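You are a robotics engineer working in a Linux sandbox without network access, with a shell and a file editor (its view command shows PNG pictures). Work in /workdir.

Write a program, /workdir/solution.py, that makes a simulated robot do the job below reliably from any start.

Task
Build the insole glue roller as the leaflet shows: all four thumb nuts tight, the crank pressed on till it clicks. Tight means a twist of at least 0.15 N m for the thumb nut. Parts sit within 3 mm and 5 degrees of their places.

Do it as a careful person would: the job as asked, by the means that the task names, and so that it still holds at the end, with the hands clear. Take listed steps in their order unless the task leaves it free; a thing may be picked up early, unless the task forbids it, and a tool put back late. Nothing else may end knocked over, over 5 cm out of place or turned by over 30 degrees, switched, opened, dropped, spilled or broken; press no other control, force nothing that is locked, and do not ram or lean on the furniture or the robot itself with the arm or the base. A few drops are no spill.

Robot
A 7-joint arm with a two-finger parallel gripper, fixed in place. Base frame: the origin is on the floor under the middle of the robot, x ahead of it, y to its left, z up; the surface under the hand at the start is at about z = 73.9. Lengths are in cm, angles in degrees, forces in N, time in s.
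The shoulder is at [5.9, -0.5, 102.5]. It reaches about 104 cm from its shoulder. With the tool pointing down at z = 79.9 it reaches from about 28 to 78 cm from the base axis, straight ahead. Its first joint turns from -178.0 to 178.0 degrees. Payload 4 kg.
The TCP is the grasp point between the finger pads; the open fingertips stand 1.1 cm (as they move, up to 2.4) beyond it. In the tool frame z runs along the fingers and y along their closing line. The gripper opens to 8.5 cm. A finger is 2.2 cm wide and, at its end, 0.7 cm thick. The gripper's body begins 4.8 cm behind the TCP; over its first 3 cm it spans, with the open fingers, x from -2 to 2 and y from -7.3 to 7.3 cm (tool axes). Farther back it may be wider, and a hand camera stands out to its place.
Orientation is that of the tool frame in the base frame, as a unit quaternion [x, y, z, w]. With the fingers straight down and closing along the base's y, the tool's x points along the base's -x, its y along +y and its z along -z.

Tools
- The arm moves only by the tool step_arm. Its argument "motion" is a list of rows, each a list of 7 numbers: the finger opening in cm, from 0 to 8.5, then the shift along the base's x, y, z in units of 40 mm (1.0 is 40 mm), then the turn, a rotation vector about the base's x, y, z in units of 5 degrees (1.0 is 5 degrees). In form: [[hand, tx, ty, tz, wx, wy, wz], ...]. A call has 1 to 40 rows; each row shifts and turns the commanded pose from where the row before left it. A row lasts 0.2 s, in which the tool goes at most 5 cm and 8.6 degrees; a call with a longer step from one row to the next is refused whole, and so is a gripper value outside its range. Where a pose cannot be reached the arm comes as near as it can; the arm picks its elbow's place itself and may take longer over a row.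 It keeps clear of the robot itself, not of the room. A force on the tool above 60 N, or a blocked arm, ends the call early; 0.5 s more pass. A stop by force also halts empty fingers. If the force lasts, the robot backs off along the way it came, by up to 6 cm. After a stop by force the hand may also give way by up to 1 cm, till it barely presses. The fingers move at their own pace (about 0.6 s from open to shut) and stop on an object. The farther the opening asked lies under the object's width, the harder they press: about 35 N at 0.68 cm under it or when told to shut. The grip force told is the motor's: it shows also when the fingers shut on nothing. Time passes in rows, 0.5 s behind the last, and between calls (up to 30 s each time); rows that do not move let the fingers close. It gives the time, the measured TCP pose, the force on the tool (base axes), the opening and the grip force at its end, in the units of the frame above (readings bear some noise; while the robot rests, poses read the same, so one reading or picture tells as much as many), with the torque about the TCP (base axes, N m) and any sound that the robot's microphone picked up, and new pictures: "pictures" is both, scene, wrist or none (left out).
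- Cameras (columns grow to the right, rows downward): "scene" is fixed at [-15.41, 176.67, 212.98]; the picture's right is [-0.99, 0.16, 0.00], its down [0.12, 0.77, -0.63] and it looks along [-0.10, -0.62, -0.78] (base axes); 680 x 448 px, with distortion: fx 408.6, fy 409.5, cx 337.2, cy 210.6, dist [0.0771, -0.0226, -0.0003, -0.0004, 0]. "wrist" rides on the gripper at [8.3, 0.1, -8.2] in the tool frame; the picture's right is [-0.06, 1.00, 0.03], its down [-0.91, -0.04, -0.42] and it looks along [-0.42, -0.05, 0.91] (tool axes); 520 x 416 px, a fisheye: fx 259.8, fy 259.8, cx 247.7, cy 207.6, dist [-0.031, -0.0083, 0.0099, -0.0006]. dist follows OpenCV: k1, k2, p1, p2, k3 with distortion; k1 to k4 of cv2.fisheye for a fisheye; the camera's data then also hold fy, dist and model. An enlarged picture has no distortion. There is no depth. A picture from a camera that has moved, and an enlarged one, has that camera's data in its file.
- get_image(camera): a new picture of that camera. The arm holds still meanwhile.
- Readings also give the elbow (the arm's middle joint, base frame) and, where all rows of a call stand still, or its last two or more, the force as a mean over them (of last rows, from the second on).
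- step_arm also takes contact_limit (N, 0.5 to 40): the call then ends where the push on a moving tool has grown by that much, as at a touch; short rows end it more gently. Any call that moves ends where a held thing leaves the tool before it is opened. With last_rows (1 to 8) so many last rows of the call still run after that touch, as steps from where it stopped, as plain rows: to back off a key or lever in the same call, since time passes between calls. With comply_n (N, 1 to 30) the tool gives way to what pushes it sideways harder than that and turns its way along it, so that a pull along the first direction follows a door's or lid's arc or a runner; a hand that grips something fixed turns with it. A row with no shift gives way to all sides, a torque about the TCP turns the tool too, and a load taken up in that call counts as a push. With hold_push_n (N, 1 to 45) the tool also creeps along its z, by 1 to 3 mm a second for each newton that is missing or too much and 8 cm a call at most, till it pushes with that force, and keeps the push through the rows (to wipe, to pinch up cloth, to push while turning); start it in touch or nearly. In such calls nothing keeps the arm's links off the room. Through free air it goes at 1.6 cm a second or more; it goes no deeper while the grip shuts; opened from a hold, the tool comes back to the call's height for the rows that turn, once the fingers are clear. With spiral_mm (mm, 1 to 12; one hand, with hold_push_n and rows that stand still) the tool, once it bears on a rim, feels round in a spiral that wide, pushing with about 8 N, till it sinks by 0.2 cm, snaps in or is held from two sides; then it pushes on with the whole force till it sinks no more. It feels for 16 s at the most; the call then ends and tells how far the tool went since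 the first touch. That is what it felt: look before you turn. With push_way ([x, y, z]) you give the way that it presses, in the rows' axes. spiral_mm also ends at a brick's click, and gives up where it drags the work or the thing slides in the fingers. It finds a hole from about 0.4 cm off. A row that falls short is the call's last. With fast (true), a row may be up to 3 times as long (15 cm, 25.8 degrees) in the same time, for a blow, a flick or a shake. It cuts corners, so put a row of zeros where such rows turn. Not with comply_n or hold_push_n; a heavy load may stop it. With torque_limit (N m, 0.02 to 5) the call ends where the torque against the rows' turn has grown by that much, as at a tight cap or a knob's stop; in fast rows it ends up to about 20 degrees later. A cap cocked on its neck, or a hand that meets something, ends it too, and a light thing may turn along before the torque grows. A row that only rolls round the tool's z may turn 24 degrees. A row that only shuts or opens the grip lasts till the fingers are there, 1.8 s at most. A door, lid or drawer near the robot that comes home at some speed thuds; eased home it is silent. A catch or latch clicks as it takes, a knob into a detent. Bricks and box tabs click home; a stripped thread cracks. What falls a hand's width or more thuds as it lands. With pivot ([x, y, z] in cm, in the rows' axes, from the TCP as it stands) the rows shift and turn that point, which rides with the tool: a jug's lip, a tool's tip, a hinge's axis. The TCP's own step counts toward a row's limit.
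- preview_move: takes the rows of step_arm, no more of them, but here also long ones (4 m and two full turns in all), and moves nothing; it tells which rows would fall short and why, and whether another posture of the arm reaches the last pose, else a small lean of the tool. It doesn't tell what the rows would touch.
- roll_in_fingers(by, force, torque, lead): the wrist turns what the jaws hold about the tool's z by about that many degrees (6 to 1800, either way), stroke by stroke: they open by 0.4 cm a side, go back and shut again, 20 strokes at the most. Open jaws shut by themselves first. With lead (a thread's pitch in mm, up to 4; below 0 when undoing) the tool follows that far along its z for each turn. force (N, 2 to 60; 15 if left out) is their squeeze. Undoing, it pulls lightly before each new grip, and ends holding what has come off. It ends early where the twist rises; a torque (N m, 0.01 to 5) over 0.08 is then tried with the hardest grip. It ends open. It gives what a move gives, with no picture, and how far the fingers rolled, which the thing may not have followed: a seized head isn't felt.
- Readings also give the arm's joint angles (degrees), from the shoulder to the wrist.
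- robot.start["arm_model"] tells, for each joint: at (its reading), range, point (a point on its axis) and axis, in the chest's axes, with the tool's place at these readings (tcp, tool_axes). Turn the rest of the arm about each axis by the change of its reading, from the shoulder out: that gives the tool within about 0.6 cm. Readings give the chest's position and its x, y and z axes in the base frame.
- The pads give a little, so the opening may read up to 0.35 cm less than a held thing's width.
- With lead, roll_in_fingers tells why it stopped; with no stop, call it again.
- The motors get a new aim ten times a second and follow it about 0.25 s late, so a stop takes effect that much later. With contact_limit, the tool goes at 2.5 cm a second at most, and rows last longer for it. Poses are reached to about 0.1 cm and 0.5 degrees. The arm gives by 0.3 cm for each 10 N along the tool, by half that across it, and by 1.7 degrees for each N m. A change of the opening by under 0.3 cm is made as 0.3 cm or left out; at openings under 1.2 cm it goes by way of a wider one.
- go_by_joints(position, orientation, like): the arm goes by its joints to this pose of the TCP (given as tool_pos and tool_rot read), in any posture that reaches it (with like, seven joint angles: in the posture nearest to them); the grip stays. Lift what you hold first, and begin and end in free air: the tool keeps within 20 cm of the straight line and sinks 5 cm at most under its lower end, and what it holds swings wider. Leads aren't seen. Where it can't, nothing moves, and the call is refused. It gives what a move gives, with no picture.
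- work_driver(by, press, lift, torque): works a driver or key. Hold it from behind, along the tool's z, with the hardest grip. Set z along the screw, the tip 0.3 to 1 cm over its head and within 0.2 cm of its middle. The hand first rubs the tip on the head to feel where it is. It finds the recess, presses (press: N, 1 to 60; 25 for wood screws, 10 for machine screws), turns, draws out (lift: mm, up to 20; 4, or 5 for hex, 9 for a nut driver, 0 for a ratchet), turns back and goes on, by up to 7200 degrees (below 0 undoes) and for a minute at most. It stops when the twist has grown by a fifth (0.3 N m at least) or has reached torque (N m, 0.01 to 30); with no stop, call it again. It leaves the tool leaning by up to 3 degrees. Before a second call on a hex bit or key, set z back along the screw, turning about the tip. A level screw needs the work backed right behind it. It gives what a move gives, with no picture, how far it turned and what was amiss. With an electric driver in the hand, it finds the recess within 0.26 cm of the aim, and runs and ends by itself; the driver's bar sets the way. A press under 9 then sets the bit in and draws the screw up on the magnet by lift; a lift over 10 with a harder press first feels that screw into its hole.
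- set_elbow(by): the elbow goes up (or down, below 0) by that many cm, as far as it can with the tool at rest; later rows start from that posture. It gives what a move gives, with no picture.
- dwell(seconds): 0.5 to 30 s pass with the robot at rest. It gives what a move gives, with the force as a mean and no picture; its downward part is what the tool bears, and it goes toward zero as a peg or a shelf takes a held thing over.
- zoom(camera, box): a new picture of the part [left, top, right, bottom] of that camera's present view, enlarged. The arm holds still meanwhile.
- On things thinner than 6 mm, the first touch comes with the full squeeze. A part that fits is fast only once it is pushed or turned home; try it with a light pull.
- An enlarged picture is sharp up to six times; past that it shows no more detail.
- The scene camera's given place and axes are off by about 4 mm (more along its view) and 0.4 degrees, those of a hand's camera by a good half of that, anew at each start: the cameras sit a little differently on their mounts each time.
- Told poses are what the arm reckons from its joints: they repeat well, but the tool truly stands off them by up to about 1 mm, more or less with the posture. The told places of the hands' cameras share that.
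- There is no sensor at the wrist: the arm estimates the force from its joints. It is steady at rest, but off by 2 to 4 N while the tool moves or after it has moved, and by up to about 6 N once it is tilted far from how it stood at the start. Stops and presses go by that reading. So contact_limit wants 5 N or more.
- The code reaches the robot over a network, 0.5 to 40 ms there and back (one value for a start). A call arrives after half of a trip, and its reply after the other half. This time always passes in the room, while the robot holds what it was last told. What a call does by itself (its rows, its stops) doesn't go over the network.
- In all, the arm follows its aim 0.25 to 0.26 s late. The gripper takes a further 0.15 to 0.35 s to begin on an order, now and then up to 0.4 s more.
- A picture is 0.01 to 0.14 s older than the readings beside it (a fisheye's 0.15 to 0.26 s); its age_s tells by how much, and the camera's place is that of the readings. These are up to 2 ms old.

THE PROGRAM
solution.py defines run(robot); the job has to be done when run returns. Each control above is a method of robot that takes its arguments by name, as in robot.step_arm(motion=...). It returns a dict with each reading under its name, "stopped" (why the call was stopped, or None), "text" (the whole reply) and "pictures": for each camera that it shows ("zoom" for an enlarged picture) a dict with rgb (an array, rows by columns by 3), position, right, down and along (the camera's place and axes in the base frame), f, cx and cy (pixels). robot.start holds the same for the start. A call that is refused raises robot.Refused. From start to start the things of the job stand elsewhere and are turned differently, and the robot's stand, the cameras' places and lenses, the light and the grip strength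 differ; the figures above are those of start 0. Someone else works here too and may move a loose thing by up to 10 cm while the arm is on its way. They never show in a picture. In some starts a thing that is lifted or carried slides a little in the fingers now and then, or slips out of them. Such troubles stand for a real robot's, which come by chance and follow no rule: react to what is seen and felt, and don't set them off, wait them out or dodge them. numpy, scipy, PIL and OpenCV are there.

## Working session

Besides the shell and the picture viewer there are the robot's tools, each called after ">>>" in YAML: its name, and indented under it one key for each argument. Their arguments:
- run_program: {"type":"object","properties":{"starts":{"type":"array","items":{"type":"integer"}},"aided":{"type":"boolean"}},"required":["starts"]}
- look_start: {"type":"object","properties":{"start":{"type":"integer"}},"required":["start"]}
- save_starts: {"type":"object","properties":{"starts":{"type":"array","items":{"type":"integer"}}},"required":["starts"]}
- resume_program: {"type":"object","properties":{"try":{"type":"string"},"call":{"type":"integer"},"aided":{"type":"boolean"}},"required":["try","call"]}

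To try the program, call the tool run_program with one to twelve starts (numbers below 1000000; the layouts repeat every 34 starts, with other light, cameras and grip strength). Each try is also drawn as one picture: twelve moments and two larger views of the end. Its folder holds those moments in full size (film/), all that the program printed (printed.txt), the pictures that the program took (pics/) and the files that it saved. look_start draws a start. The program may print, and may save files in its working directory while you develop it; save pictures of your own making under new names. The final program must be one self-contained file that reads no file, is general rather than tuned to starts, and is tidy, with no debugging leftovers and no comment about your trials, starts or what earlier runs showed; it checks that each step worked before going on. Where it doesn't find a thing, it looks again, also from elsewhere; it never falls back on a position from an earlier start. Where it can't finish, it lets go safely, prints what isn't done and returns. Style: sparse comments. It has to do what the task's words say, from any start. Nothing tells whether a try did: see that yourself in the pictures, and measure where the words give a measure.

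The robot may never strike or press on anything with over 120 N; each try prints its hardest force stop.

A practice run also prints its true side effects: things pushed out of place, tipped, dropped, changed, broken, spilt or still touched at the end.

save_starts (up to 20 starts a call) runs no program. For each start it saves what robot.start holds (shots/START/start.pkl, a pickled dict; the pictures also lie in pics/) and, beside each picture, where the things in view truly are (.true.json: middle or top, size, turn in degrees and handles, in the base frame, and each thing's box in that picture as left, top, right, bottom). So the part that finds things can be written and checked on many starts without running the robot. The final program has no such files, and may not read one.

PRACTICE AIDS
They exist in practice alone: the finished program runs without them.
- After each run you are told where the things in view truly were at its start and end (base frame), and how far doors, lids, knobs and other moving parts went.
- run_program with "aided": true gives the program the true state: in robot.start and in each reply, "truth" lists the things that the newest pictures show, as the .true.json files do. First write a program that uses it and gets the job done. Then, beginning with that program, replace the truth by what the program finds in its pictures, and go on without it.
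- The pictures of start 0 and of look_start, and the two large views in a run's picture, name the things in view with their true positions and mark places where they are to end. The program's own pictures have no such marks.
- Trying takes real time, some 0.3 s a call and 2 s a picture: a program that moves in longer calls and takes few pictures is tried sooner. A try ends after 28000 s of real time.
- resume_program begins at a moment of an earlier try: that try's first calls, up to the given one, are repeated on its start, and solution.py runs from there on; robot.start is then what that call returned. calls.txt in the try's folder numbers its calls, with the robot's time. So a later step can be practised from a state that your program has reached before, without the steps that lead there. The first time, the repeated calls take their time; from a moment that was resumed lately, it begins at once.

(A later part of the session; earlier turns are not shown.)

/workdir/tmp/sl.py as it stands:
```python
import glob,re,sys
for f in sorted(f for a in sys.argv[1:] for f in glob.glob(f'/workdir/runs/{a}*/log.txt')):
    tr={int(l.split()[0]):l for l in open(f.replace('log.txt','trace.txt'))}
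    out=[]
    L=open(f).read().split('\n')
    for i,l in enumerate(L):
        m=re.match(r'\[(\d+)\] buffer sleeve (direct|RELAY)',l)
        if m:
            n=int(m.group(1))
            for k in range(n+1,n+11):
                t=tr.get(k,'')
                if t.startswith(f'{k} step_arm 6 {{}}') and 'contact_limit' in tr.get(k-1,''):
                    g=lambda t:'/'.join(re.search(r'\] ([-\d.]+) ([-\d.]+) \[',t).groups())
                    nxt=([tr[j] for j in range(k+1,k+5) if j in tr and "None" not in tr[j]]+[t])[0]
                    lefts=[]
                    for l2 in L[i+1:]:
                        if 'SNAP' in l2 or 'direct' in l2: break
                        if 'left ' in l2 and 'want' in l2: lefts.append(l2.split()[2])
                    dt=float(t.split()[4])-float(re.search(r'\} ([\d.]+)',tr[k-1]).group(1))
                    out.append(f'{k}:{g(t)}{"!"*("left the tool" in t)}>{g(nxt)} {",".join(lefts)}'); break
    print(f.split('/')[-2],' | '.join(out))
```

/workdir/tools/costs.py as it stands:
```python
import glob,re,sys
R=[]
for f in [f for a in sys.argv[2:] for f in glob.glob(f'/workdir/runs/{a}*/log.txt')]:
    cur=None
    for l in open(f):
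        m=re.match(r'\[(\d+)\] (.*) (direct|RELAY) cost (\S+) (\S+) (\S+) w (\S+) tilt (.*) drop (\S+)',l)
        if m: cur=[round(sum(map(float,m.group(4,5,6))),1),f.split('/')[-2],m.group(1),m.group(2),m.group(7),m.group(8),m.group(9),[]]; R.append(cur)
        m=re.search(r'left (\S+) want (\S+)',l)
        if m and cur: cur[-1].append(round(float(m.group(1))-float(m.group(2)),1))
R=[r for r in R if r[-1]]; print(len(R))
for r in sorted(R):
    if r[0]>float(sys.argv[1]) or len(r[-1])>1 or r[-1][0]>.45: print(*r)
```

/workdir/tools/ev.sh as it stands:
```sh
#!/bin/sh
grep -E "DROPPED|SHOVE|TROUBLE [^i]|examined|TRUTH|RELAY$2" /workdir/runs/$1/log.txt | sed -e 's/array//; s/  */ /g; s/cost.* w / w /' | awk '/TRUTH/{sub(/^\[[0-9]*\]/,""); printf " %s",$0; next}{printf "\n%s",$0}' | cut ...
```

>>> run_program:
  starts: [114,149,185,221,256,294,330,365,400,439,444,480]
  aided: true

```text
start 114: the program ran to its end; ended at 996 s after 456 calls; force stops 0; side effects: none; picture: runs/023_start114/film.png
truly, at the start (base frame, cm): glue roller base middle [43.5, 34.1, 82.5], turned -65.0 degrees; glue trough middle [23.9, 37.2, 75.7], turned 35.0 degrees; bottom bearing middle [48.7, 12.7, 76.2], turned 26.0 degrees; bottom bearing middle [37.4, 4.5, 76.2], turned 14.0 degrees; ribbed roller middle [29.7, 54.3, 77.6], turned -149.0 degrees; feed plate middle [29.4, 25.4, 77.7], turned 129.0 degrees; middle bearing middle [62.6, 17.5, 76.9], turned -160.0 degrees; middle bearing middle [53.1, 39.4, 76.9], turned -175.0 degrees; rubber roller middle [35.9, 59.2, 77.6], turned 31.0 degrees; bearing cover middle [53.9, 13.0, 75.4], turned 36.0 degrees; bearing cover middle [70.4, 17.9, 75.4], turned -133.0 degrees; buffer sleeve middle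 [74.0, 2.8, 75.6], turned 67.0 degrees; buffer sleeve middle [27.4, 18.6, 75.6], turned -109.0 degrees; buffer sleeve middle [59.9, 31.8, 75.6], turned -118.0 degrees; buffer sleeve middle [64.2, 1.5, 75.6], turned 118.0 degrees; top bridge middle [17.2, 49.4, 75.1], turned -145.0 degrees
truly, at the end (base frame, cm): glue roller base middle [43.5, 34.1, 82.5], turned -65.0 degrees; bottom bearing middle [41.4, 41.8, 77.8], turned -65.0 degrees; bottom bearing middle [48.2, 27.6, 77.8], turned -65.0 degrees; ribbed roller middle [45.2, 33.9, 79.4], turned -155.0 degrees; feed plate middle [40.2, 32.5, 79.3], turned -65.0 degrees; middle bearing middle [41.5, 41.8, 81.7], turned 115.0 degrees; middle bearing middle [48.2, 27.7, 81.7], turned 115.0 degrees; rubber roller middle [44.8, 34.7, 83.8], turned 26.0 degrees; bearing cover middle [48.2, 27.7, 84.7], turned 116.0 degrees; bearing cover middle [41.5, 41.8, 84.7], turned -65.0 degrees; buffer sleeve middle [50.5, 28.8, 86.5], turned 86.0 degrees; buffer sleeve middle [43.9, 42.9, 86.5], turned -87.0 degrees; buffer sleeve middle [39.0, 40.6, 86.5], turned -87.0 degrees; buffer sleeve middle [45.6, 26.5, 86.5], turned 142.0 degrees; top bridge middle [44.8, 34.8, 88.0], turned -65.0 degrees; thumb nut middle [50.6, 28.8, 90.0], turned 33.0 degrees
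The glue roller is built: all four thumb nuts are tight and the crank has clicked on.

start 149: the program ran to its end; ended at 1180 s after 546 calls; force stops 0; side effects: none; picture: runs/023_start149/film.png
truly, at the start (base frame, cm): glue roller base middle [39.8, 45.3, 81.5], turned -68.0 degrees; glue trough middle [22.0, 43.2, 74.8], turned 156.0 degrees; bottom bearing middle [49.1, 28.4, 75.3], turned -84.0 degrees; bottom bearing middle [49.3, 18.5, 75.3], turned -169.0 degrees; ribbed roller middle [24.5, 65.3, 76.7], turned -142.0 degrees; feed plate middle [31.6, 28.9, 76.8], turned -74.0 degrees; middle bearing middle [69.3, 28.6, 75.9], turned 92.0 degrees; rubber roller middle [30.1, 70.9, 76.7], turned 38.0 degrees; bearing cover middle [41.5, 18.2, 74.5], turned 96.0 degrees; bearing cover middle [68.6, 43.4, 74.5], turned -81.0 degrees; buffer sleeve middle [79.2, 22.3, 74.7], turned 121.0 degrees; buffer sleeve middle [50.0, 6.6, 74.7], turned 6.0 degrees; buffer sleeve middle [48.0, 53.4, 74.7], turned -59.0 degrees; top bridge middle [12.3, 61.7, 74.2], turned -45.0 degrees; thumb nut middle [27.3, 51.1, 74.5], turned 5.0 degrees; thumb nut middle [56.5, 37.4, 74.5], turned 149.0 degrees
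truly, at the end (base frame, cm): glue roller base middle [39.8, 45.3, 81.5], turned -68.0 degrees; bottom bearing middle [38.2, 53.2, 76.9], turned -68.0 degrees; bottom bearing middle [44.0, 38.6, 76.9], turned 112.0 degrees; ribbed roller middle [41.5, 45.1, 78.5], turned -158.0 degrees; feed plate middle [36.4, 44.0, 78.4], turned -68.0 degrees; middle bearing middle [44.0, 38.6, 80.7], turned 112.0 degrees; middle bearing middle [38.3, 53.2, 80.7], turned 112.0 degrees; rubber roller middle [41.2, 45.9, 82.9], turned 22.0 degrees; bearing cover middle [44.0, 38.7, 83.8], turned 112.0 degrees; bearing cover middle [38.2, 53.1, 83.8], turned -68.0 degrees; buffer sleeve middle [40.7, 54.2, 85.5], turned 172.0 degrees; buffer sleeve middle [41.6, 37.6, 85.5], turned 42.0 degrees; buffer sleeve middle [35.8, 52.2, 85.5], turned -23.0 degrees; buffer sleeve middle [46.6, 39.6, 85.5], turned 129.0 degrees; top bridge middle [41.2, 45.9, 87.0], turned -68.0 degrees; thumb nut middle [35.7, 52.1, 89.1], turned -177.0 degrees
The glue roller is built: all four thumb nuts are tight and the crank has clicked on.

start 185: the program ran to its end; ended at 968 s after 454 calls; force stops 0; side effects: none; picture: runs/023_start185/film.png
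truly, at the start (base frame, cm): glue roller base middle [27.7, 45.2, 82.7], turned -44.0 degrees; glue trough middle [10.9, 42.0, 76.0], turned 124.0 degrees; bottom bearing middle [35.1, 54.8, 76.5], turned -100.0 degrees; bottom bearing middle [47.5, 12.4, 76.5], turned -176.0 degrees; ribbed roller middle [8.0, 62.5, 77.9], turned -128.0 degrees; feed plate middle [30.9, 25.2, 77.9], turned -2.0 degrees; middle bearing middle [50.2, 41.0, 77.1], turned 130.0 degrees; middle bearing middle [58.0, 29.7, 77.1], turned 72.0 degrees; rubber roller middle [12.0, 69.3, 77.9], turned 52.0 degrees; bearing cover middle [62.1, 11.8, 75.7], turned -71.0 degrees; bearing cover middle [46.2, 25.7, 75.7], turned -54.0 degrees; buffer sleeve middle [31.1, 63.0, 75.9], turned -103.0 degrees; buffer sleeve middle [45.9, 51.2, 75.9], turned 85.0 degrees; buffer sleeve middle [49.9, 46.4, 75.9], turned -113.0 degrees; buffer sleeve middle [39.1, 31.8, 75.9], turned 114.0 degrees; top bridge middle [-4.4, 54.7, 75.4], turned -19.0 degrees
truly, at the end (base frame, cm): glue roller base middle [27.7, 45.2, 82.7], turned -44.0 degrees; glue trough middle [28.7, 46.2, 77.6], turned 136.0 degrees; bottom bearing middle [23.1, 51.7, 78.1], turned -44.0 degrees; bottom bearing middle [34.3, 40.8, 78.1], turned 136.0 degrees; ribbed roller middle [29.4, 45.6, 79.6], turned -134.0 degrees; feed plate middle [25.1, 42.6, 79.5], turned -44.0 degrees; middle bearing middle [34.3, 40.8, 81.9], turned 136.0 degrees; middle bearing middle [23.1, 51.7, 81.9], turned 136.0 degrees; rubber roller middle [28.7, 46.3, 84.1], turned 46.0 degrees; bearing cover middle [23.2, 51.7, 84.9], turned -44.0 degrees; bearing cover middle [34.3, 40.8, 84.9], turned -44.0 degrees; buffer sleeve middle [25.1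, 53.7, 86.7], turned -63.0 degrees; buffer sleeve middle [21.2, 49.8, 86.7], turned 85.0 degrees; buffer sleeve middle [36.2, 42.7, 86.7], turned -112.0 degrees; buffer sleeve middle [32.4, 38.8, 86.7], turned 129.0 degrees; top bridge middle [28.7, 46.2, 88.2], turned -44.0 degrees
The glue roller is built: all four thumb nuts are tight and the crank has clicked on.

start 221: the program ran to its end; ended at 1102 s after 504 calls; force stops 0; side effects: none; picture: runs/023_start221/film.png
truly, at the start (base frame, cm): glue roller base middle [49.6, 39.4, 81.2], turned -100.0 degrees; glue trough middle [32.6, 34.0, 74.5], turned 108.0 degrees; bottom bearing middle [47.0, 7.2, 75.0], turned 125.0 degrees; bottom bearing middle [61.2, 17.0, 75.0], turned 5.0 degrees; ribbed roller middle [34.1, 57.7, 76.4], turned -145.0 degrees; feed plate middle [42.5, 16.2, 76.4], turned 130.0 degrees; middle bearing middle [84.1, 6.6, 75.6], turned 140.0 degrees; middle bearing middle [84.5, 14.1, 75.6], turned 84.0 degrees; rubber roller middle [39.9, 63.1, 76.4], turned 35.0 degrees; bearing cover middle [71.4, 18.2, 74.2], turned -18.0 degrees; bearing cover middle [73.9, 32.7, 74.2], turned -54.0 degrees; buffer sleeve middle [55.5, 20.8, 74.4], turned 17.0 degrees; buffer sleeve middle [73.7, 0.5, 74.4], turned -29.0 degrees; buffer sleeve middle [70.6, -12.5, 74.4], turned -82.0 degrees; top bridge middle [26.6, 44.9, 73.9], turned -138.0 degrees; thumb nut middle [60.2, 3.0, 74.1], turned -22.0 degrees
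truly, at the end (base frame, cm): glue roller base middle [49.6, 39.4, 81.2], turned -100.0 degrees; bottom bearing middle [52.3, 46.9, 76.6], turned 80.0 degrees; bottom bearing middle [49.7, 31.4, 76.6], turned -100.0 degrees; ribbed roller middle [50.9, 38.2, 78.1], turned 170.0 degrees; feed plate middle [45.9, 40.0, 78.0], turned -100.0 degrees; middle bearing middle [49.7, 31.4, 80.4], turned -100.0 degrees; middle bearing middle [52.4, 46.9, 80.4], turned 80.0 degrees; rubber roller middle [51.0, 39.0, 82.6], turned 170.0 degrees; bearing cover middle [49.7, 31.4, 83.4], turned 80.0 degrees; bearing cover middle [52.3, 46.9, 83.4], turned -100.0 degrees; buffer sleeve middle [55.0, 46.4, 85.2], turned -179.0 degrees; buffer sleeve middle [47.0, 31.8, 85.2], turned 12.0 degrees; buffer sleeve middle [49.7, 47.3, 85.2], turned -3.0 degrees; buffer sleeve middle [52.4, 30.9, 85.2], turned -44.0 degrees; top bridge middle [51.0, 39.1, 86.7], turned -100.0 degrees; thumb nut middle [49.7, 47.3, 88.8], turned -57.0 degrees
The glue roller is built: all four thumb nuts are tight and the crank has clicked on.

start 256: the program ran to its end; ended at 980 s after 450 calls; force stops 0; side effects: none; picture: runs/023_start256/film.png
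truly, at the start (base frame, cm): glue roller base middle [50.1, 8.6, 81.2], turned -91.0 degrees; glue trough middle [36.1, 21.1, 74.4], turned 161.0 degrees; bottom bearing middle [48.6, -15.6, 74.9], turned -11.0 degrees; bottom bearing middle [37.5, -37.1, 74.9], turned 111.0 degrees; ribbed roller middle [52.3, 36.2, 76.3], turned 177.0 degrees; feed plate middle [33.9, 7.7, 76.4], turned -89.0 degrees; middle bearing middle [34.4, -16.1, 75.6], turned -121.0 degrees; middle bearing middle [38.6, -4.0, 75.6], turned -14.0 degrees; rubber roller middle [60.2, 36.8, 76.3], turned -3.0 degrees; bearing cover middle [37.8, -26.2, 74.1], turned 121.0 degrees; bearing cover middle [74.9, -14.8, 74.1], turned -28.0 degrees; buffer sleeve middle [50.6, -7.9, 74.3], turned 62.0 degrees; buffer sleeve middle [32.1, -4.3, 74.3], turned -158.0 degrees; buffer sleeve middle [56.4, -7.8, 74.3], turned 12.0 degrees; buffer sleeve middle [50.9, -26.5, 74.3], turned 64.0 degrees; top bridge middle [39.1, 38.4, 73.8], turned -117.0 degrees
truly, at the end (base frame, cm): glue roller base middle [50.1, 8.6, 81.2], turned -91.0 degrees; bottom bearing middle [51.4, 0.7, 76.5], turned 89.0 degrees; bottom bearing middle [51.7, 16.4, 76.5], turned 89.0 degrees; ribbed roller middle [51.5, 7.4, 78.1], turned 179.0 degrees; feed plate middle [46.4, 8.7, 78.0], turned -91.0 degrees; middle bearing middle [51.7, 16.4, 80.4], turned -91.0 degrees; middle bearing middle [51.4, 0.8, 80.4], turned -91.0 degrees; rubber roller middle [51.6, 8.5, 82.5], turned -1.0 degrees; bearing cover middle [51.4, 0.8, 83.4], turned -91.0 degrees; bearing cover middle [51.7, 16.4, 83.4], turned 89.0 degrees; buffer sleeve middle [49.0, 16.4, 85.2], turned 107.0 degrees; buffer sleeve middle [48.7, 0.8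, 85.2], turned -171.0 degrees; buffer sleeve middle [54.4, 16.3, 85.2], turned 41.0 degrees; buffer sleeve middle [54.1, 0.7, 85.2], turned 77.0 degrees; top bridge middle [51.5, 8.6, 86.7], turned -91.0 degrees; thumb nut middle [48.7, 0.8, 88.7], turned 45.0 degrees
The glue roller is built: all four thumb nuts are tight and the crank has clicked on.

start 294: the program ran to its end; ended at 1371 s after 584 calls; force stops 0; side effects: none; picture: runs/023_start294/film.png
truly, at the start (base frame, cm): glue roller base middle [54.2, 26.3, 81.8], turned -9.0 degrees; glue trough middle [31.8, 30.8, 75.1], turned -10.0 degrees; bottom bearing middle [36.1, -2.8, 75.6], turned 133.0 degrees; bottom bearing middle [47.8, 5.5, 75.6], turned -99.0 degrees; ribbed roller middle [44.1, 45.9, 77.0], turned -169.0 degrees; feed plate middle [33.0, 8.0, 77.1], turned -82.0 degrees; middle bearing middle [49.9, -5.5, 76.2], turned -48.0 degrees; middle bearing middle [56.0, 5.1, 76.2], turned 17.0 degrees; rubber roller middle [51.6, 48.5, 77.0], turned 11.0 degrees; bearing cover middle [36.3, -8.9, 74.8], turned 144.0 degrees; bearing cover middle [58.3, -4.0, 74.8], turned -166.0 degrees; buffer sleeve middle [35.1, 22.9, 75.0], turned -87.0 degrees; buffer sleeve middle [60.1, -19.0, 75.0], turned -52.0 degrees; buffer sleeve middle [39.1, -20.6, 75.0], turned -9.0 degrees; buffer sleeve middle [42.1, -17.5, 75.0], turned 39.0 degrees; top bridge middle [28.9, 54.2, 74.5], turned 44.0 degrees
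truly, at the end (base frame, cm): glue roller base middle [54.2, 26.3, 81.8], turned -9.0 degrees; glue trough middle [54.4, 27.8, 76.7], turned 171.0 degrees; bottom bearing middle [62.2, 26.5, 77.2], turned 171.0 degrees; bottom bearing middle [46.8, 29.1, 77.2], turned -10.0 degrees; ribbed roller middle [55.5, 27.6, 78.8], turned -99.0 degrees; feed plate middle [53.6, 22.7, 78.7], turned -9.0 degrees; middle bearing middle [62.2, 26.5, 81.0], turned -9.0 degrees; middle bearing middle [46.8, 29.0, 81.0], turned 171.0 degrees; rubber roller middle [54.6, 27.7, 83.2], turned -99.0 degrees; bearing cover middle [62.2, 26.5, 84.1], turned 171.0 degrees; bearing cover middle [46.8, 29.0, 84.1], turned 171.0 degrees; buffer sleeve middle [62.6, 29.2, 85.8], turned -50.0 degrees; buffer sleeve middle [46.3, 26.4, 85.8], turned -17.0 degrees; buffer sleeve middle [61.8, 23.9, 85.8], turned 57.0 degrees; buffer sleeve middle [47.2, 31.7, 85.8], turned 73.0 degrees; top bridge middle [54.5, 27.8, 87.3], turned -9.0 degrees
The glue roller is built: all four thumb nuts are tight and the crank has clicked on.

start 330: the program ran to its end; ended at 986 s after 452 calls; force stops 0; side effects: none; picture: runs/023_start330/film.png
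truly, at the start (base frame, cm): glue roller base middle [59.3, -16.5, 81.6], turned 135.0 degrees; glue trough middle [44.8, -1.4, 74.9], turned -86.0 degrees; bottom bearing middle [54.9, -31.6, 75.4], turned -150.0 degrees; bottom bearing middle [29.9, -57.6, 75.4], turned 144.0 degrees; ribbed roller middle [63.3, 7.5, 76.8], turned 149.0 degrees; feed plate middle [38.7, -12.5, 76.8], turned -43.0 degrees; middle bearing middle [31.0, -16.7, 76.0], turned 72.0 degrees; middle bearing middle [44.5, -30.0, 76.0], turned -102.0 degrees; rubber roller middle [70.6, 4.3, 76.8], turned -31.0 degrees; bearing cover middle [37.3, -33.2, 74.6], turned -82.0 degrees; bearing cover middle [13.6, -45.9, 74.6], turned 61.0 degrees; buffer sleeve middle [50.5, -45.7, 74.8], turned -74.0 degrees; buffer sleeve middle [12.8, -40.7, 74.8], turned -1.0 degrees; buffer sleeve middle [39.9, -43.6, 74.8], turned -129.0 degrees; buffer sleeve middle [46.2, -50.4, 74.8], turned 53.0 degrees; top bridge middle [53.9, 16.3, 74.3], turned 29.0 degrees
truly, at the end (base frame, cm): glue roller base middle [59.2, -16.5, 81.6], turned 135.0 degrees; bottom bearing middle [52.7, -12.0, 77.0], turned -45.0 degrees; bottom bearing middle [63.7, -23.1, 77.0], turned 135.0 degrees; ribbed roller middle [57.5, -16.8, 78.5], turned 45.0 degrees; feed plate middle [61.8, -13.9, 78.4], turned 135.0 degrees; middle bearing middle [63.8, -23.1, 80.8], turned 135.0 degrees; middle bearing middle [52.7, -12.0, 80.8], turned -45.0 degrees; rubber roller middle [58.1, -17.5, 83.0], turned -135.0 degrees; bearing cover middle [63.8, -23.0, 83.8], turned -45.0 degrees; bearing cover middle [52.7, -12.0, 83.8], turned 135.0 degrees; buffer sleeve middle [61.9, -24.9, 85.6], turned -52.0 degrees; buffer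 sleeve middle [50.8, -13.9, 85.6], turned 73.0 degrees; buffer sleeve middle [54.6, -10.1, 85.6], turned -129.0 degrees; buffer sleeve middle [65.6, -21.1, 85.6], turned 83.0 degrees; top bridge middle [58.3, -17.5, 87.1], turned -45.0 degrees; thumb nut middle [54.6, -10.1, 89.2], turned -56.0 degrees
The glue roller is built: all four thumb nuts are tight and the crank has clicked on.

start 365: the program ran to its end; ended at 978 s after 427 calls; force stops 0; side effects: none; picture: runs/023_start365/film.png
truly, at the start (base frame, cm): glue roller base middle [22.2, 45.6, 81.0], turned 53.0 degrees; glue trough middle [5.0, 48.3, 74.3], turned -46.0 degrees; bottom bearing middle [35.7, 36.3, 74.8], turned -29.0 degrees; bottom bearing middle [24.8, 21.5, 74.8], turned 59.0 degrees; ribbed roller middle [0.5, 62.7, 76.2], turned -125.0 degrees; feed plate middle [15.0, 32.5, 76.2], turned -32.0 degrees; middle bearing middle [33.2, 25.8, 75.4], turned 47.0 degrees; middle bearing middle [44.1, 43.7, 75.4], turned 162.0 degrees; rubber roller middle [4.1, 69.7, 76.2], turned 55.0 degrees; bearing cover middle [41.1, 13.5, 74.0], turned 45.0 degrees; bearing cover middle [56.0, 30.2, 74.0], turned -145.0 degrees; buffer sleeve middle [46.3, 38.0, 74.2], turned 86.0 degrees; buffer sleeve middle [36.1, 17.5, 74.2], turned 38.0 degrees; buffer sleeve middle [36.4, 44.3, 74.2], turned 155.0 degrees; buffer sleeve middle [61.7, 51.4, 74.2], turned -175.0 degrees; top bridge middle [-16.2, 55.2, 73.7], turned 124.0 degrees
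truly, at the end (base frame, cm): glue roller base middle [22.2, 45.6, 81.0], turned 53.0 degrees; bottom bearing middle [25.7, 52.7, 76.4], turned 53.0 degrees; bottom bearing middle [16.4, 40.2, 76.4], turned -127.0 degrees; feed plate middle [25.2, 43.4, 77.8], turned 53.0 degrees; middle bearing middle [16.4, 40.2, 80.2], turned 53.0 degrees; middle bearing middle [25.8, 52.7, 80.2], turned -127.0 degrees; rubber roller middle [21.0, 46.4, 82.4], turned -37.0 degrees; bearing cover middle [16.4, 40.2, 83.2], turned -126.0 degrees; bearing cover middle [25.7, 52.8, 83.2], turned -127.0 degrees; buffer sleeve middle [27.9, 51.1, 85.0], turned 108.0 degrees; buffer sleeve middle [23.6, 54.4, 85.0], turned 92.0 degrees; buffer sleeve middle [14.2, 41.8, 85.0], turned -152.0 degrees; buffer sleeve middle [18.6, 38.5, 85.0], turned -136.0 degrees; top bridge middle [21.0, 46.5, 86.5], turned 54.0 degrees; thumb nut middle [14.2, 41.8, 88.6], turned -70.0 degrees; thumb nut middle [23.5, 54.3, 88.6], turned 74.0 degrees
The glue roller is built: all four thumb nuts are tight and the crank has clicked on.

start 400: the program ran to its end; ended at 976 s after 433 calls; force stops 0; side effects: none; picture: runs/023_start400/film.png
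truly, at the start (base frame, cm): glue roller base middle [62.3, 12.3, 82.1], turned 56.0 degrees; glue trough middle [43.4, 25.4, 75.3], turned -145.0 degrees; bottom bearing middle [42.4, 13.4, 75.8], turned 92.0 degrees; bottom bearing middle [38.8, -7.8, 75.8], turned 57.0 degrees; ribbed roller middle [54.5, 35.7, 77.2], turned -179.0 degrees; feed plate middle [41.4, 4.5, 77.3], turned -22.0 degrees; middle bearing middle [39.0, -29.1, 76.5], turned -165.0 degrees; middle bearing middle [64.1, -17.5, 76.5], turned -130.0 degrees; rubber roller middle [62.3, 36.8, 77.2], turned 1.0 degrees; bearing cover middle [41.3, -17.5, 75.0], turned -55.0 degrees; bearing cover middle [59.6, -10.0, 75.0], turned -119.0 degrees; buffer sleeve middle [65.0, -4.9, 75.2], turned 165.0 degrees; buffer sleeve middle [80.0, -11.6, 75.2], turned 73.0 degrees; buffer sleeve middle [45.9, -18.4, 75.2], turned 156.0 degrees; buffer sleeve middle [45.5, -5.7, 75.2], turned 152.0 degrees; top bridge middle [39.8, 46.6, 74.7], turned -178.0 degrees
truly, at the end (base frame, cm): glue roller base middle [62.3, 12.3, 82.1], turned 56.0 degrees; glue trough middle [61.1, 13.1, 76.9], turned -124.0 degrees; bottom bearing middle [65.5, 19.6, 77.4], turned 56.0 degrees; bottom bearing middle [56.7, 6.6, 77.4], turned 56.0 degrees; ribbed roller middle [61.6, 13.9, 79.0], turned -34.0 degrees; feed plate middle [65.3, 10.2, 78.9], turned 56.0 degrees; middle bearing middle [56.7, 6.7, 81.3], turned -124.0 degrees; middle bearing middle [65.5, 19.5, 81.3], turned -124.0 degrees; rubber roller middle [61.1, 13.0, 83.4], turned -34.0 degrees; bearing cover middle [65.5, 19.5, 84.3], turned 56.0 degrees; bearing cover middle [56.7, 6.7, 84.3], turned -124.0 degrees; buffer sleeve middle [67.7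, 18.0, 86.1], turned -130.0 degrees; buffer sleeve middle [59.0, 5.1, 86.1], turned -162.0 degrees; buffer sleeve middle [63.3, 21.0, 86.1], turned -168.0 degrees; top bridge middle [61.1, 13.1, 87.6], turned -124.0 degrees; thumb nut middle [63.3, 21.0, 89.6], turned 39.0 degrees
The glue roller is built: all four thumb nuts are tight and the crank has clicked on.

start 439: the program ran to its end; ended at 1038 s after 468 calls; force stops 0; side effects: none; picture: runs/023_start439/film.png
truly, at the start (base frame, cm): glue roller base middle [54.5, 6.4, 82.7], turned 23.0 degrees; glue trough middle [35.8, 14.0, 76.0], turned 155.0 degrees; bottom bearing middle [43.9, -18.8, 76.5], turned -26.0 degrees; bottom bearing middle [61.2, -26.1, 76.5], turned -68.0 degrees; ribbed roller middle [47.7, 30.9, 77.9], turned -176.0 degrees; feed plate middle [31.7, -4.5, 77.9], turned -93.0 degrees; middle bearing middle [42.1, -44.8, 77.1], turned -80.0 degrees; middle bearing middle [51.8, -11.5, 77.1], turned -134.0 degrees; rubber roller middle [55.4, 32.5, 77.9], turned 4.0 degrees; bearing cover middle [34.0, -29.9, 75.7], turned 140.0 degrees; bearing cover middle [67.2, -30.7, 75.7], turned 113.0 degrees; buffer sleeve middle [63.7, -41.6, 75.9], turned -103.0 degrees; buffer sleeve middle [69.4, -8.5, 75.9], turned 63.0 degrees; buffer sleeve middle [36.8, -2.0, 75.9], turned -23.0 degrees; buffer sleeve middle [38.7, -21.6, 75.9], turned 122.0 degrees; top bridge middle [33.8, 34.1, 75.4], turned 115.0 degrees
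truly, at the end (base frame, cm): glue roller base middle [54.5, 6.4, 82.7], turned 23.0 degrees; bottom bearing middle [46.7, 4.6, 78.1], turned 23.0 degrees; bottom bearing middle [61.1, 10.8, 78.1], turned -157.0 degrees; feed plate middle [55.9, 3.0, 79.5], turned 23.0 degrees; middle bearing middle [46.7, 4.6, 81.9], turned -157.0 degrees; middle bearing middle [61.1, 10.8, 81.9], turned -157.0 degrees; rubber roller middle [53.9, 7.6, 84.1], turned -67.0 degrees; bearing cover middle [61.0, 10.7, 84.9], turned -157.0 degrees; bearing cover middle [46.7, 4.6, 84.9], turned -157.0 degrees; buffer sleeve middle [62.2, 8.3, 86.7], turned -76.0 degrees; buffer sleeve middle [47.8, 2.1, 86.7], turned 86.0 degrees; buffer sleeve middle [45.6, 7.1, 86.7], turned -17.0 degrees; buffer sleeve middle [60.0, 13.3, 86.7], turned 175.0 degrees; top bridge middle [53.9, 7.7, 88.2], turned 23.0 degrees; thumb nut middle [60.0, 13.2, 90.3], turned 150.0 degrees; thumb nut middle [62.1, 8.3, 90.3], turned -25.0 degrees
The glue roller is built: all four thumb nuts are tight and the crank has clicked on.

start 444: the program ran to its end; ended at 1001 s after 454 calls; force stops 0; side effects: none; picture: runs/023_start444/film.png
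truly, at the start (base frame, cm): glue roller base middle [27.2, 53.0, 81.1], turned -50.0 degrees; glue trough middle [9.8, 43.8, 74.3], turned -46.0 degrees; bottom bearing middle [49.7, 23.6, 74.8], turned 174.0 degrees; bottom bearing middle [46.4, 45.0, 74.8], turned 153.0 degrees; ribbed roller middle [7.4, 65.4, 76.2], turned -126.0 degrees; feed plate middle [36.1, 64.6, 76.3], turned 136.0 degrees; middle bearing middle [68.0, 24.5, 75.5], turned 174.0 degrees; middle bearing middle [41.3, 34.8, 75.5], turned -24.0 degrees; rubber roller middle [11.1, 72.4, 76.2], turned 54.0 degrees; bearing cover middle [61.1, 39.9, 74.0], turned -22.0 degrees; bearing cover middle [22.1, 31.7, 74.0], turned -126.0 degrees; buffer sleeve middle [56.4, 42.5, 74.2], turned -113.0 degrees; buffer sleeve middle [58.6, 48.7, 74.2], turned 136.0 degrees; buffer sleeve middle [42.2, 28.3, 74.2], turned 88.0 degrees; top bridge middle [-8.2, 61.8, 73.7], turned -50.0 degrees; thumb nut middle [45.9, 56.4, 74.0], turned 140.0 degrees
truly, at the end (base frame, cm): glue roller base middle [27.2, 53.0, 81.1], turned -50.0 degrees; bottom bearing middle [23.3, 59.9, 76.4], turned 130.0 degrees; bottom bearing middle [33.3, 48.0, 76.4], turned 130.0 degrees; ribbed roller middle [28.9, 53.2, 78.0], turned -140.0 degrees; feed plate middle [24.4, 50.6, 77.9], turned -50.0 degrees; middle bearing middle [23.2, 60.0, 80.3], turned 130.0 degrees; middle bearing middle [33.4, 48.0, 80.3], turned -50.0 degrees; rubber roller middle [28.3, 54.0, 82.4], turned 40.0 degrees; bearing cover middle [23.3, 60.0, 83.3], turned -50.0 degrees; bearing cover middle [33.3, 48.0, 83.3], turned -50.0 degrees; buffer sleeve middle [21.2, 58.2, 85.1], turned -103.0 degrees; buffer sleeve middle [31.3,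 46.3, 85.1], turned -172.0 degrees; buffer sleeve middle [25.3, 61.7, 85.1], turned 153.0 degrees; buffer sleeve middle [35.4, 49.7, 85.1], turned 112.0 degrees; top bridge middle [28.3, 54.0, 86.6], turned -50.0 degrees; thumb nut middle [35.4, 49.8, 88.6], turned 111.0 degrees
The glue roller is built: all four thumb nuts are tight and the crank has clicked on.

start 480: the program ran to its end; ended at 341 s after 144 calls; force stops 0; side effects: none; picture: runs/023_start480/film.png
truly, at the start (base frame, cm): glue roller base middle [52.9, -30.3, 81.7], turned -55.0 degrees; glue trough middle [48.0, -1.3, 75.0], turned -115.0 degrees; bottom bearing middle [37.2, -28.6, 75.5], turned -36.0 degrees; bottom bearing middle [58.2, -9.4, 75.5], turned 128.0 degrees; ribbed roller middle [70.4, 2.2, 76.9], turned 150.0 degrees; feed plate middle [38.6, -16.8, 76.9], turned -124.0 degrees; middle bearing middle [23.6, -49.5, 76.1], turned 150.0 degrees; middle bearing middle [28.8, -37.5, 76.1], turned -179.0 degrees; rubber roller middle [77.6, -0.9, 76.9], turned -30.0 degrees; bearing cover middle [29.3, -26.1, 74.7], turned 156.0 degrees; bearing cover middle [49.5, -64.4, 74.7], turned -89.0 degrees; buffer sleeve middle [37.8, -37.8, 74.9], turned -24.0 degrees; buffer sleeve middle [66.3, -63.1, 74.9], turned 141.0 degrees; buffer sleeve middle [72.4, -14.0, 74.9], turned 37.0 degrees; buffer sleeve middle [43.3, -40.1, 74.9], turned 78.0 degrees; top bridge middle [60.6, 13.6, 74.4], turned -168.0 degrees
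truly, at the end (base frame, cm): glue roller base middle [52.9, -30.3, 81.7], turned -55.0 degrees; glue trough middle [54.1, -29.5, 76.6], turned 125.0 degrees; bottom bearing middle [33.3, -22.1, 74.8], turned -22.0 degrees; bottom bearing middle [49.6, -23.1, 77.1], turned 125.0 degrees; ribbed roller middle [70.4, 2.2, 76.9], turned 150.0 degrees; feed plate middle [39.3, -15.2, 76.9], turned -133.0 degrees; middle bearing middle [23.6, -49.5, 76.1], turned 150.0 degrees; middle bearing middle [28.8, -37.5, 76.1], turned -179.0 degrees; rubber roller middle [77.6, -0.9, 76.9], turned -30.0 degrees; bearing cover middle [29.1, -26.0, 74.7], turned 160.0 degrees; bearing cover middle [49.5, -64.4, 74.7], turned -89.0 degrees; buffer sleeve middle [37.8, -37.8, 74.9], turned -24.0 degrees; buffer sleeve middle [66.3, -63.1, 74.9], turned 141.0 degrees; buffer sleeve middle [72.4, -14.0, 74.9], turned 37.0 degrees; buffer sleeve middle [43.3, -40.1, 74.9], turned 78.0 degrees; top bridge middle [60.6, 13.6, 74.4], turned -168.0 degrees
Stopped, because the bottom bearing cannot be got at. Not built in: 1 x bottom bearing, 1 x ribbed roller, 1 x feed plate, 2 x middle bearing, 1 x rubber roller, 2 x bearing cover, 4 x buffer sleeve, 1 x top bridge, 4 x thumb nut, 1 x crank.
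```

```bash
cd /workdir; for s in 114 149 185 221 256 294 330 365 400 439 444; do echo -n "== $s"; tools/ev.sh 023_start$s | sed 's/; the commanded.*//'; echo; done; python tools/costs.py 7.5 023 | grep -v "sleeve.*\[3.[01], "; sed -n '/^\[[5-9][0-9]\] SNAP/,$p' runs/023_start480/log.txt | cut -c1-150 | tail -32
```

```text
== 114
[315] TROUBLE stopped in row 9: the held thing left the tool
[334] examined thumb nut [60.27 13.56 75.47] 4 [60.24 13.54 75.47] 0.0 0.97

== 149
[64] TROUBLE stopped in row 6: the held thing left the tool
[82] examined bottom bearing [48.6 31.2 74.64] 4 [48.58 31.18 74.64] 90.0 0.98
[100] bottom bearing RELAY  w 7.58 tilt 0.0 0.0 drop 0
[115] bottom bearing RELAY  w 7.58 tilt 45.0 45.0 drop 0.06
[124] TROUBLE stopped in row 5: the held thing left the tool
[143] examined bottom bearing [58.42 -3.02 74.64] 4 [58.41 -3.01 74.64] 90.0 0.97
[143] bottom bearing RELAY  w 7.58 tilt 60.0 30.0 drop 0
[359] TROUBLE stopped in row 11: the held thing left the tool
[383] examined buffer sleeve [74.41 29.53 74.71] 4 [74.42 29.53 74.71] 0.0 0.98

== 185
[67] TROUBLE the bottom bearing is not in the fingers
[86] examined bottom bearing [55.15 8.35 76.55] 4 [55.1 8.35 76.55] 0.0 0.97

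== 221
[131] examined feed plate [43.44 22.47 76.48] 4 [43.49 22.48 76.48] 0.0 0.79
[316] TROUBLE stopped in row 6: the held thing left the tool
[335] examined top bridge [27.15 44.96 73.95] 4 [27.16 44.98 73.95] 0.0 0.85
[433] TROUBLE stopped in row 6: the held thing left the tool
[453] examined thumb nut [61.65 52.36 74.2 ] 4 [61.66 52.38 74.2 ] 0.0 0.97

== 256
[277] TROUBLE the buffer sleeve is not in the fingers
[295] examined buffer sleeve [32.09 -4.41 74.34] 4 [32.09 -4.39 74.34] 0.0 0.98

== 294
[95] TROUBLE the hand met something on its way to the glue trough
[110] examined glue trough [31.83 30.8 75.14] 4 [37.15 30.92 75.14] 0.0 0.86
[256] examined rubber roller [51.34 49.81 75.74] 4 [51.58 48.46 76.97] 79.85 0.89
[314] TROUBLE the buffer sleeve is not in the fingers
[334] examined buffer sleeve [ 60.07 -18.99 75.02] 4 [ 60.1 -18.95 75.02] 180.0 0.96
[364] TROUBLE the buffer sleeve is not in the fingers
[382] examined buffer sleeve [35.16 22.83 75.02] 4 [35.13 22.88 75.02] 0.0 0.95

== 330
[84] TROUBLE the bottom bearing is not in the fingers
[103] examined bottom bearing [ 33.88 -54.03 75.4 ] 4 [ 33.89 -54.01 75.4 ] 0.0 0.98

== 365
== 400
[394] crank RELAY  w 2.2 tilt 0.0 15.0 drop 0

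== 439
[82] examined bottom bearing [ 63.98 -18.27 76.5 ] 4 [ 64. -18.27 76.5 ] 0.0 0.97

== 444
[206] TROUBLE the bearing cover is not in the fingers
[226] examined bearing cover [69.14 42.87 74.08] 4 [69.18 42.9 74.08] 0.0 0.98

211
0.9 023_start294 382 buffer sleeve 1.8 0.0 0.0 0 [2.6, 2.7, 0.1]
1.0 023_start439 275 buffer sleeve 1.8 0.0 0.0 0 [2.7, 0.0]
[54] SNAP 120.2
[54] bottom bearing direct cost 0.2 0.18 1.72 w 1.78 tilt 0.0 0.0 drop 0.3
[62]   inhand [-0.07  0.01  0.2 ] [0.08 0.04 0.05] [1.03 0.97] 1.79 33.9
[64]   inhand [-0.06  0.02  0.14] [ 0.05  0.33 -0.01] [1.02 0.97] 1.79 34.6
[67]   left 0.46 want 0.3 entry 14.11 [ 1.6 -1.4 -2.1]
[72]   seen [-0.   -0.01  0.    0.13] [1.04 0.99]
[72] SNAP 161.6
[72] bottom bearing direct cost 0.2 0.36 1.87 w 1.78 tilt 0.0 0.0 drop 0.3
[80]   inhand [-0.02 -0.01  0.09] [ 0.1  -0.08 -0.03] [1.02 0.96] 1.79 29.2
[81] TROUBLE stopped in row 6: the held thing left the tool; the commanded pose is now the measured one
[87]   identify [ 33.57 -25.68] [('bottom bearing', 0.86)]  2.31
[99]   examined bottom bearing [ 33.15 -26.48  74.86] 4 [ 33.12 -26.42  74.86] 90.0 0.94
[99] SHOVE [ 33.12 -26.42  74.86]
[110]   identify [ 33.63 -23.03] [('bottom bearing', 0.83)]  2.67
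[122]   examined bottom bearing [ 33.27 -22.02  74.86] 4 [ 33.24 -21.98  74.86] 90.0 0.95
[122] SHOVE [ 33.24 -21.98  74.86]
[122] TROUBLE the bottom bearing cannot be got at
[128]   identify [ 33.63 -22.72] [('bottom bearing', 0.92)]  2.23
[140]   examined bottom bearing [ 33.28 -22.05  74.86] 4 [ 33.23 -22.01  74.86] 90.0 0.96
[140] SHOVE [ 33.23 -22.01  74.86]
[140] TROUBLE the bottom bearing cannot be got at
```

```bash
cd /workdir && python tools/pics.py 023_start480 0.62 4 74-74 86-86 108-108 126-126 2>&1 | tail -1; cat tools/pics.py; awk '$1>=79 && $1<=84 || $1>=99 && $1<=107' runs/023_start480/trace.txt | sed -E 's/\[[-0-9., ]{40,}\]//' | cut -c1-170
```

```text
exec(open('/workdir/tools/off.py').read())
# usage: pics.py run scale cols n1 n2 a-b ...
P=runpics(sys.argv[1]); sc=float(sys.argv[2]); ns=[]
for a in sys.argv[4:]:
    lo,hi=(a.split('-')*2)[:2]; ns+=[n for n in P if int(lo)<=n<=int(hi)]
mont([cv2.resize(P[n]().rgb[:,:,::-1],None,fx=sc,fy=sc,interpolation=cv2.INTER_AREA) for n in ns],int(sys.argv[3]),'/workdir/tmp/a.png',ns)
79 step_arm 6 {} 179.7 [37.21, -28.41, 78.4] [0.4, 0.3, 0.6] [0.06, -0.1, 0.16] 1.79 29.2  mean force: [0.33, 0.61, 0.82]
81 step_arm 32 {} 181.4 [37.54, -28.55, 85.57] [1.0, -0.5, -0.1] [-0.04, 0.15, -0.03] 1.08 0.1  stopped in row 6: the held thing left the tool; the commanded pose is now 
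82 step_arm 5 {} 183.3 [37.54, -28.55, 85.57] [1.4, -0.5, 0.0] [0.0, 0.23, -0.05] 2.55 0.0  mean force: [1.37, -0.56, -0.08]
83 step_arm 5 {} 184.8 [37.56, -28.57, 87.11] [0.8, -1.9, 0.1] [0.36, 0.04, 0.03] 2.55 0.2  
84 step_arm 6 {} 186.5 [37.53, -28.57, 93.86] [1.4, -1.0, -1.1] [0.34, 0.12, -0.05] 2.55 0.0  
100 step_arm 12 {} 228.7 [34.21, -32.65, 93.82] [0.4, 0.5, -0.3] [0.11, 0.13, 0.2] 1.29 0.1  mean force: [0.46, 0.37, -0.32]
101 step_arm 40 {'contact_limit': 8} 237.2 [34.14, -32.59, 76.97] [1.2, -0.3, 1.4] [0.11, -0.04, 0.13] 1.29 0.0  
102 step_arm 3 {'contact_limit': 8} 238.3 [34.16, -32.6, 76.73] [1.5, 0.0, 0.9] [0.06, 0.17, 0.02] 1.29 0.1  
103 step_arm 17 {'contact_limit': 10} 242.2 [33.14, -26.77, 76.75] [0.9, -2.5, -0.4] [0.29, -0.02, 0.0] 1.29 0.3  
104 step_arm 5 {} 243.7 [33.14, -26.78, 76.74] [1.0, -1.8, -0.5] [0.3, -0.01, -0.01] 1.29 0.1  mean force: [0.99, -2.0, -0.43]
105 step_arm 5 {} 245.2 [33.18, -26.76, 78.24] [1.8, -0.2, -1.7] [0.05, 0.24, -0.03] 1.29 0.1  
106 step_arm 10 {} 247.7 [33.1, -26.75, 93.84] [0.4, -0.6, -0.5] [0.24, -0.23, -0.13] 1.29 0.0  
107 step_arm 27 {} 253.6 [34.48, -27.91, 106.31] [0.4, 0.4, -0.7] [0.13, -0.14, -0.06] 8.51 0.2 [-32.6, 7.8, 13.9, 95.5, -2.2, 70.7, 2.6] mean force: [0.36, 0.37, -0.75]
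```

View /workdir/tmp/a.png

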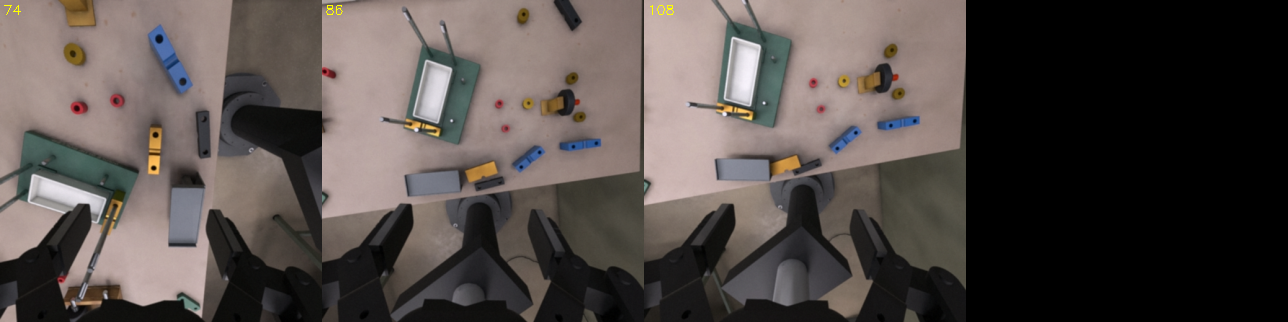

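```bash
cd /workdir && t(){ awk -v a=$2 -v b=$3 '$1>=a && $1<=b' runs/$1/trace.txt | sed -E 's/\[[-0-9., ]{40,}\]//; s/mean force: \[[^]]*\]//; s/; the commanded.*//' | cut -c1-170; }; t 023_start256 274 277; t 023_start294 311 314;  t 023_start294 361 364; sed -n '/^\[394\] c/,$p' runs/023_start400/log.txt | cut -c1-120 | grep -v push; python tmp/sl.py 023 | cut -c1-200; cat tmp/t_mc.py
```

```text
275 step_arm 5 {} 611.8 [32.04, -4.31, 83.74] [-0.6, 1.6, 0.3] [-0.26, -0.13, -0.01] 3.04 0.0 [-3.1, 16.9, 8.4, 136.4, -5.6, 27.3, 0.9] 
276 step_arm 25 {'contact_limit': 8} 617.3 [32.04, -4.37, 76.22] [-1.1, 0.1, 0.4] [0.03, -0.11, 0.14] 3.04 0.0 [-8.2, 31.6, 2.4, 140.3, -9.8, 8.5, 4.7] 
277 step_arm 6 {} 620.2 [32.08, -4.37, 76.29] [-0.6, 2.1, -0.1] [-0.31, -0.02, 0.06] 1.32 27.7 [-8.2, 31.4, 2.4, 140.3, -9.8, 8.6, 4.7] 
312 step_arm 5 {} 793.6 [60.14, -18.99, 84.49] [-1.3, 2.3, -0.6] [-0.4, -0.08, -0.08] 3.03 0.0  
313 step_arm 25 {'contact_limit': 8} 799.1 [60.13, -18.97, 76.98] [-1.0, 0.7, 2.2] [-0.18, -0.04, 0.12] 3.03 0.1  
314 step_arm 6 {} 801.2 [60.12, -18.96, 76.99] [-1.4, 1.2, 2.5] [-0.23, -0.1, 0.11] 2.28 2.2   | stopped in row 6: the held thing left the tool
362 step_arm 5 {} 893.1 [35.08, 22.83, 84.4] [-0.5, 1.8, -0.9] [-0.34, 0.39, -0.16] 3.03 0.1  
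363 step_arm 25 {'contact_limit': 8} 898.6 [35.06, 22.84, 76.93] [0.1, 2.7, 1.1] [-0.59, 0.33, 0.11] 3.03 0.1  
364 step_arm 6 {} 901.3 [35.08, 22.87, 76.91] [-0.1, 3.1, 2.3] [-0.47, 0.18, 0.02] 1.41 28.0  
[394] crank RELAY cost 0.0 0.17 0.56 w 2.2 tilt 0.0 15.0 drop 0
[403]   inhand [ 0.07 -0.01 -0.1 ] [-0.18  0.32 -0.01] [0.78 0.71] 2.27 35.3
[406]   inhand [ 0.09  0.03 -0.11] [-0.42  0.24  0.  ] [0.77 0.7 ] 2.27 35.9
[411] crank direct cost 1.08 1.97 1.66 w 2.2 tilt 48.36 35.53 drop 0
[419]   inhand [ 0.08 -0.01  0.16] [ 0.48 -1.04  0.  ] [0.66 0.67] 2.2 35.9
[421]   inhand [ 0.08 -0.01  0.18] [ 0.51 -1.55 -0.02] [0.75 0.69] 2.2 35.7
[424]   in [-0.14  0.05 -0.14 -0.07  0.05  0.02] [ 1.2  5.5 -1. ]
[432]   seen [-0.16 -0.04  0.    0.11] [0.89 0.84]
023_start114 226:1.68/6.9>1.68/6.6 0.07 | 244:1.63/4.7>1.63/5.0 -0.0 | 261:1.68/5.0>1.68/4.4 -0.01 | 278:1.68/5.1>1.68/5.1 -0.11
023_start149 306:1.64/5.0>1.64/5.5 0.12 | 323:1.64/4.0>1.64/4.0 0.07 | 340:1.64/6.0>1.64/6.0 0.03 | 357:1.64/4.2>1.48/0.0  | 390:1.6/5.4>1.6/5.4 3.01,-0.01
023_start185 252:1.67/4.2>1.67/4.0 -0.06 | 270:1.88/0.1!>1.6/2.6 -0.11 | 288:1.67/4.6>1.63/4.7 0.01 | 305:1.63/4.1>1.63/3.8 -0.09
023_start221 243:1.71/0.0!>1.6/4.5 0.13 | 261:1.68/5.3>1.65/4.8 0.02 | 278:1.65/3.9>1.65/4.2 -0.01 | 296:1.68/5.1>1.68/5.5 -0.18
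023_start256 226:1.64/4.8>1.64/4.9 -0.0 | 243:1.64/4.9!>1.64/5.5 0.05 | 260:1.6/3.6>1.6/3.3 0.03 | 277:1.32/27.7>2.56/0.0  | 302:1.64/4.3>1.64/3.8 0.09
023_start294 314:2.28/2.2!>3.09/0.0  | 341:1.65/4.7>1.65/4.3 3.02,0.03 | 364:1.41/28.0>2.55/0.1  | 389:1.59/3.0>1.59/3.5 2.58,3.0,0.68 | 419:1.68/3.5>1.68/3.4 0.04 | 437:1.59/3.1>1.59/3.2 0.02
023_start330 252:1.6/4.1>1.6/3.7 0.08 | 269:1.67/6.1!>1.67/5.2 0.03 | 286:1.6/4.6>1.6/4.3 -0.06 | 303:1.6/2.7>1.6/3.0 -0.05
023_start365 225:1.6/4.4>1.6/4.0 0.03 | 242:1.63/6.1>1.63/5.7 0.07 | 259:1.67/4.8>1.67/5.3 0.06 | 277:1.67/4.5>1.67/4.5 0.21
023_start400 219:1.6/6.5>1.6/7.3 0.09 | 236:1.68/5.3>1.68/5.6 0.07 | 253:1.65/5.3>1.65/5.1 0.07 | 270:1.85/1.5!>1.6/4.7 0.15
023_start439 248:1.68/4.0>1.68/4.1 0.09 | 265:1.68/5.0>1.68/4.5 0.05 | 282:1.63/5.1>1.63/4.6 2.69,0.03 | 305:1.68/4.2>1.68/4.8 -0.12
023_start444 250:1.63/4.2>1.63/4.2 0.06 | 267:1.6/3.7>1.6/3.2 0.07 | 284:1.6/6.5>1.6/5.6 0.05 | 301:2.48/1.1!>1.6/2.4 0.01
023_start480 
exec(open('/workdir/tools/off.py').read())
from scipy.spatial import ConvexHull
rng=np.random.default_rng(int(sys.argv[1])); res={}
def stable(kind):
    H=ConvexHull(kind.shape.hull); pts=rng.uniform(kind.shape.low,kind.shape.high,(20000,3)); com=pts[kind.shape.contains(pts)].mean(0); d=unit(rng.normal(size=3))
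    h=lambda d:((kind.shape.hull-com)@d.T).max(0)
    for s in np.geomspace(.12,.002,150):
        c=np.vstack([d,unit(d+rng.normal(size=(30,3))*s/2)]); d=c[h(c).argmin()]
    return kind.lying(unit(np.cross(d,-Z))*angle(d,-Z))
T0=time.time()
while time.time()-T0<480:
    s=rng.choice([9,27,10,23,32]); st=loadall(f'/workdir/runs/019_start{s}/state.pkl'); st=st[rng.integers(len(st))]; b=bench_of(st)
    kind=next(k for k in ORDER if b.open_seats(k))
    if not b.all(kind): continue
    th=b.all(kind)[rng.integers(len(b.all(kind)))]; b.things.remove(th); rest=stable(kind)
    for i in range(200):
        p=th.centre+(b.base.centre-th.centre)*rng.random()+rng.normal(size=3)*5; p[2]=b.table; pose=shift(p)@turn(rng.uniform(0,360)*Z)@rest
        if clearance(b.points(),[(kind.shape,pose)])>0.05 and clearance(apply(pose,kind.shape.skin),b.bodies())>0.05 and norm(b.ground-p,axis=1).min()<3: break
    th.pose=pose; b.things.append(th); pl=Planner(Arm(FakeRobot(s)),b); ch=[]; t=time.time()
    for i in range(6):
        d=pl.to_seat([th]); p=d or pl.to_table([th])
        if not p: ch.append('NONE'); break
        ch.append(f"{'D' if d else 'r'}{angle(p.pick.tool[:3,2],-Z):.0f}/{angle(p.place.tool[:3,2],-Z):.0f}")
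        if d: break
        th.pose=p.place.target
    b.things.remove(th)
    print(len(ch),kind.name,np.round(rest[2,:3],1),'r',round(norm(pose[:2,3]-(6,0))),'gap',round(clearance(b.points(),[(kind.shape,pose)]),1),*ch,round(time.time()-t),flush=True)
```

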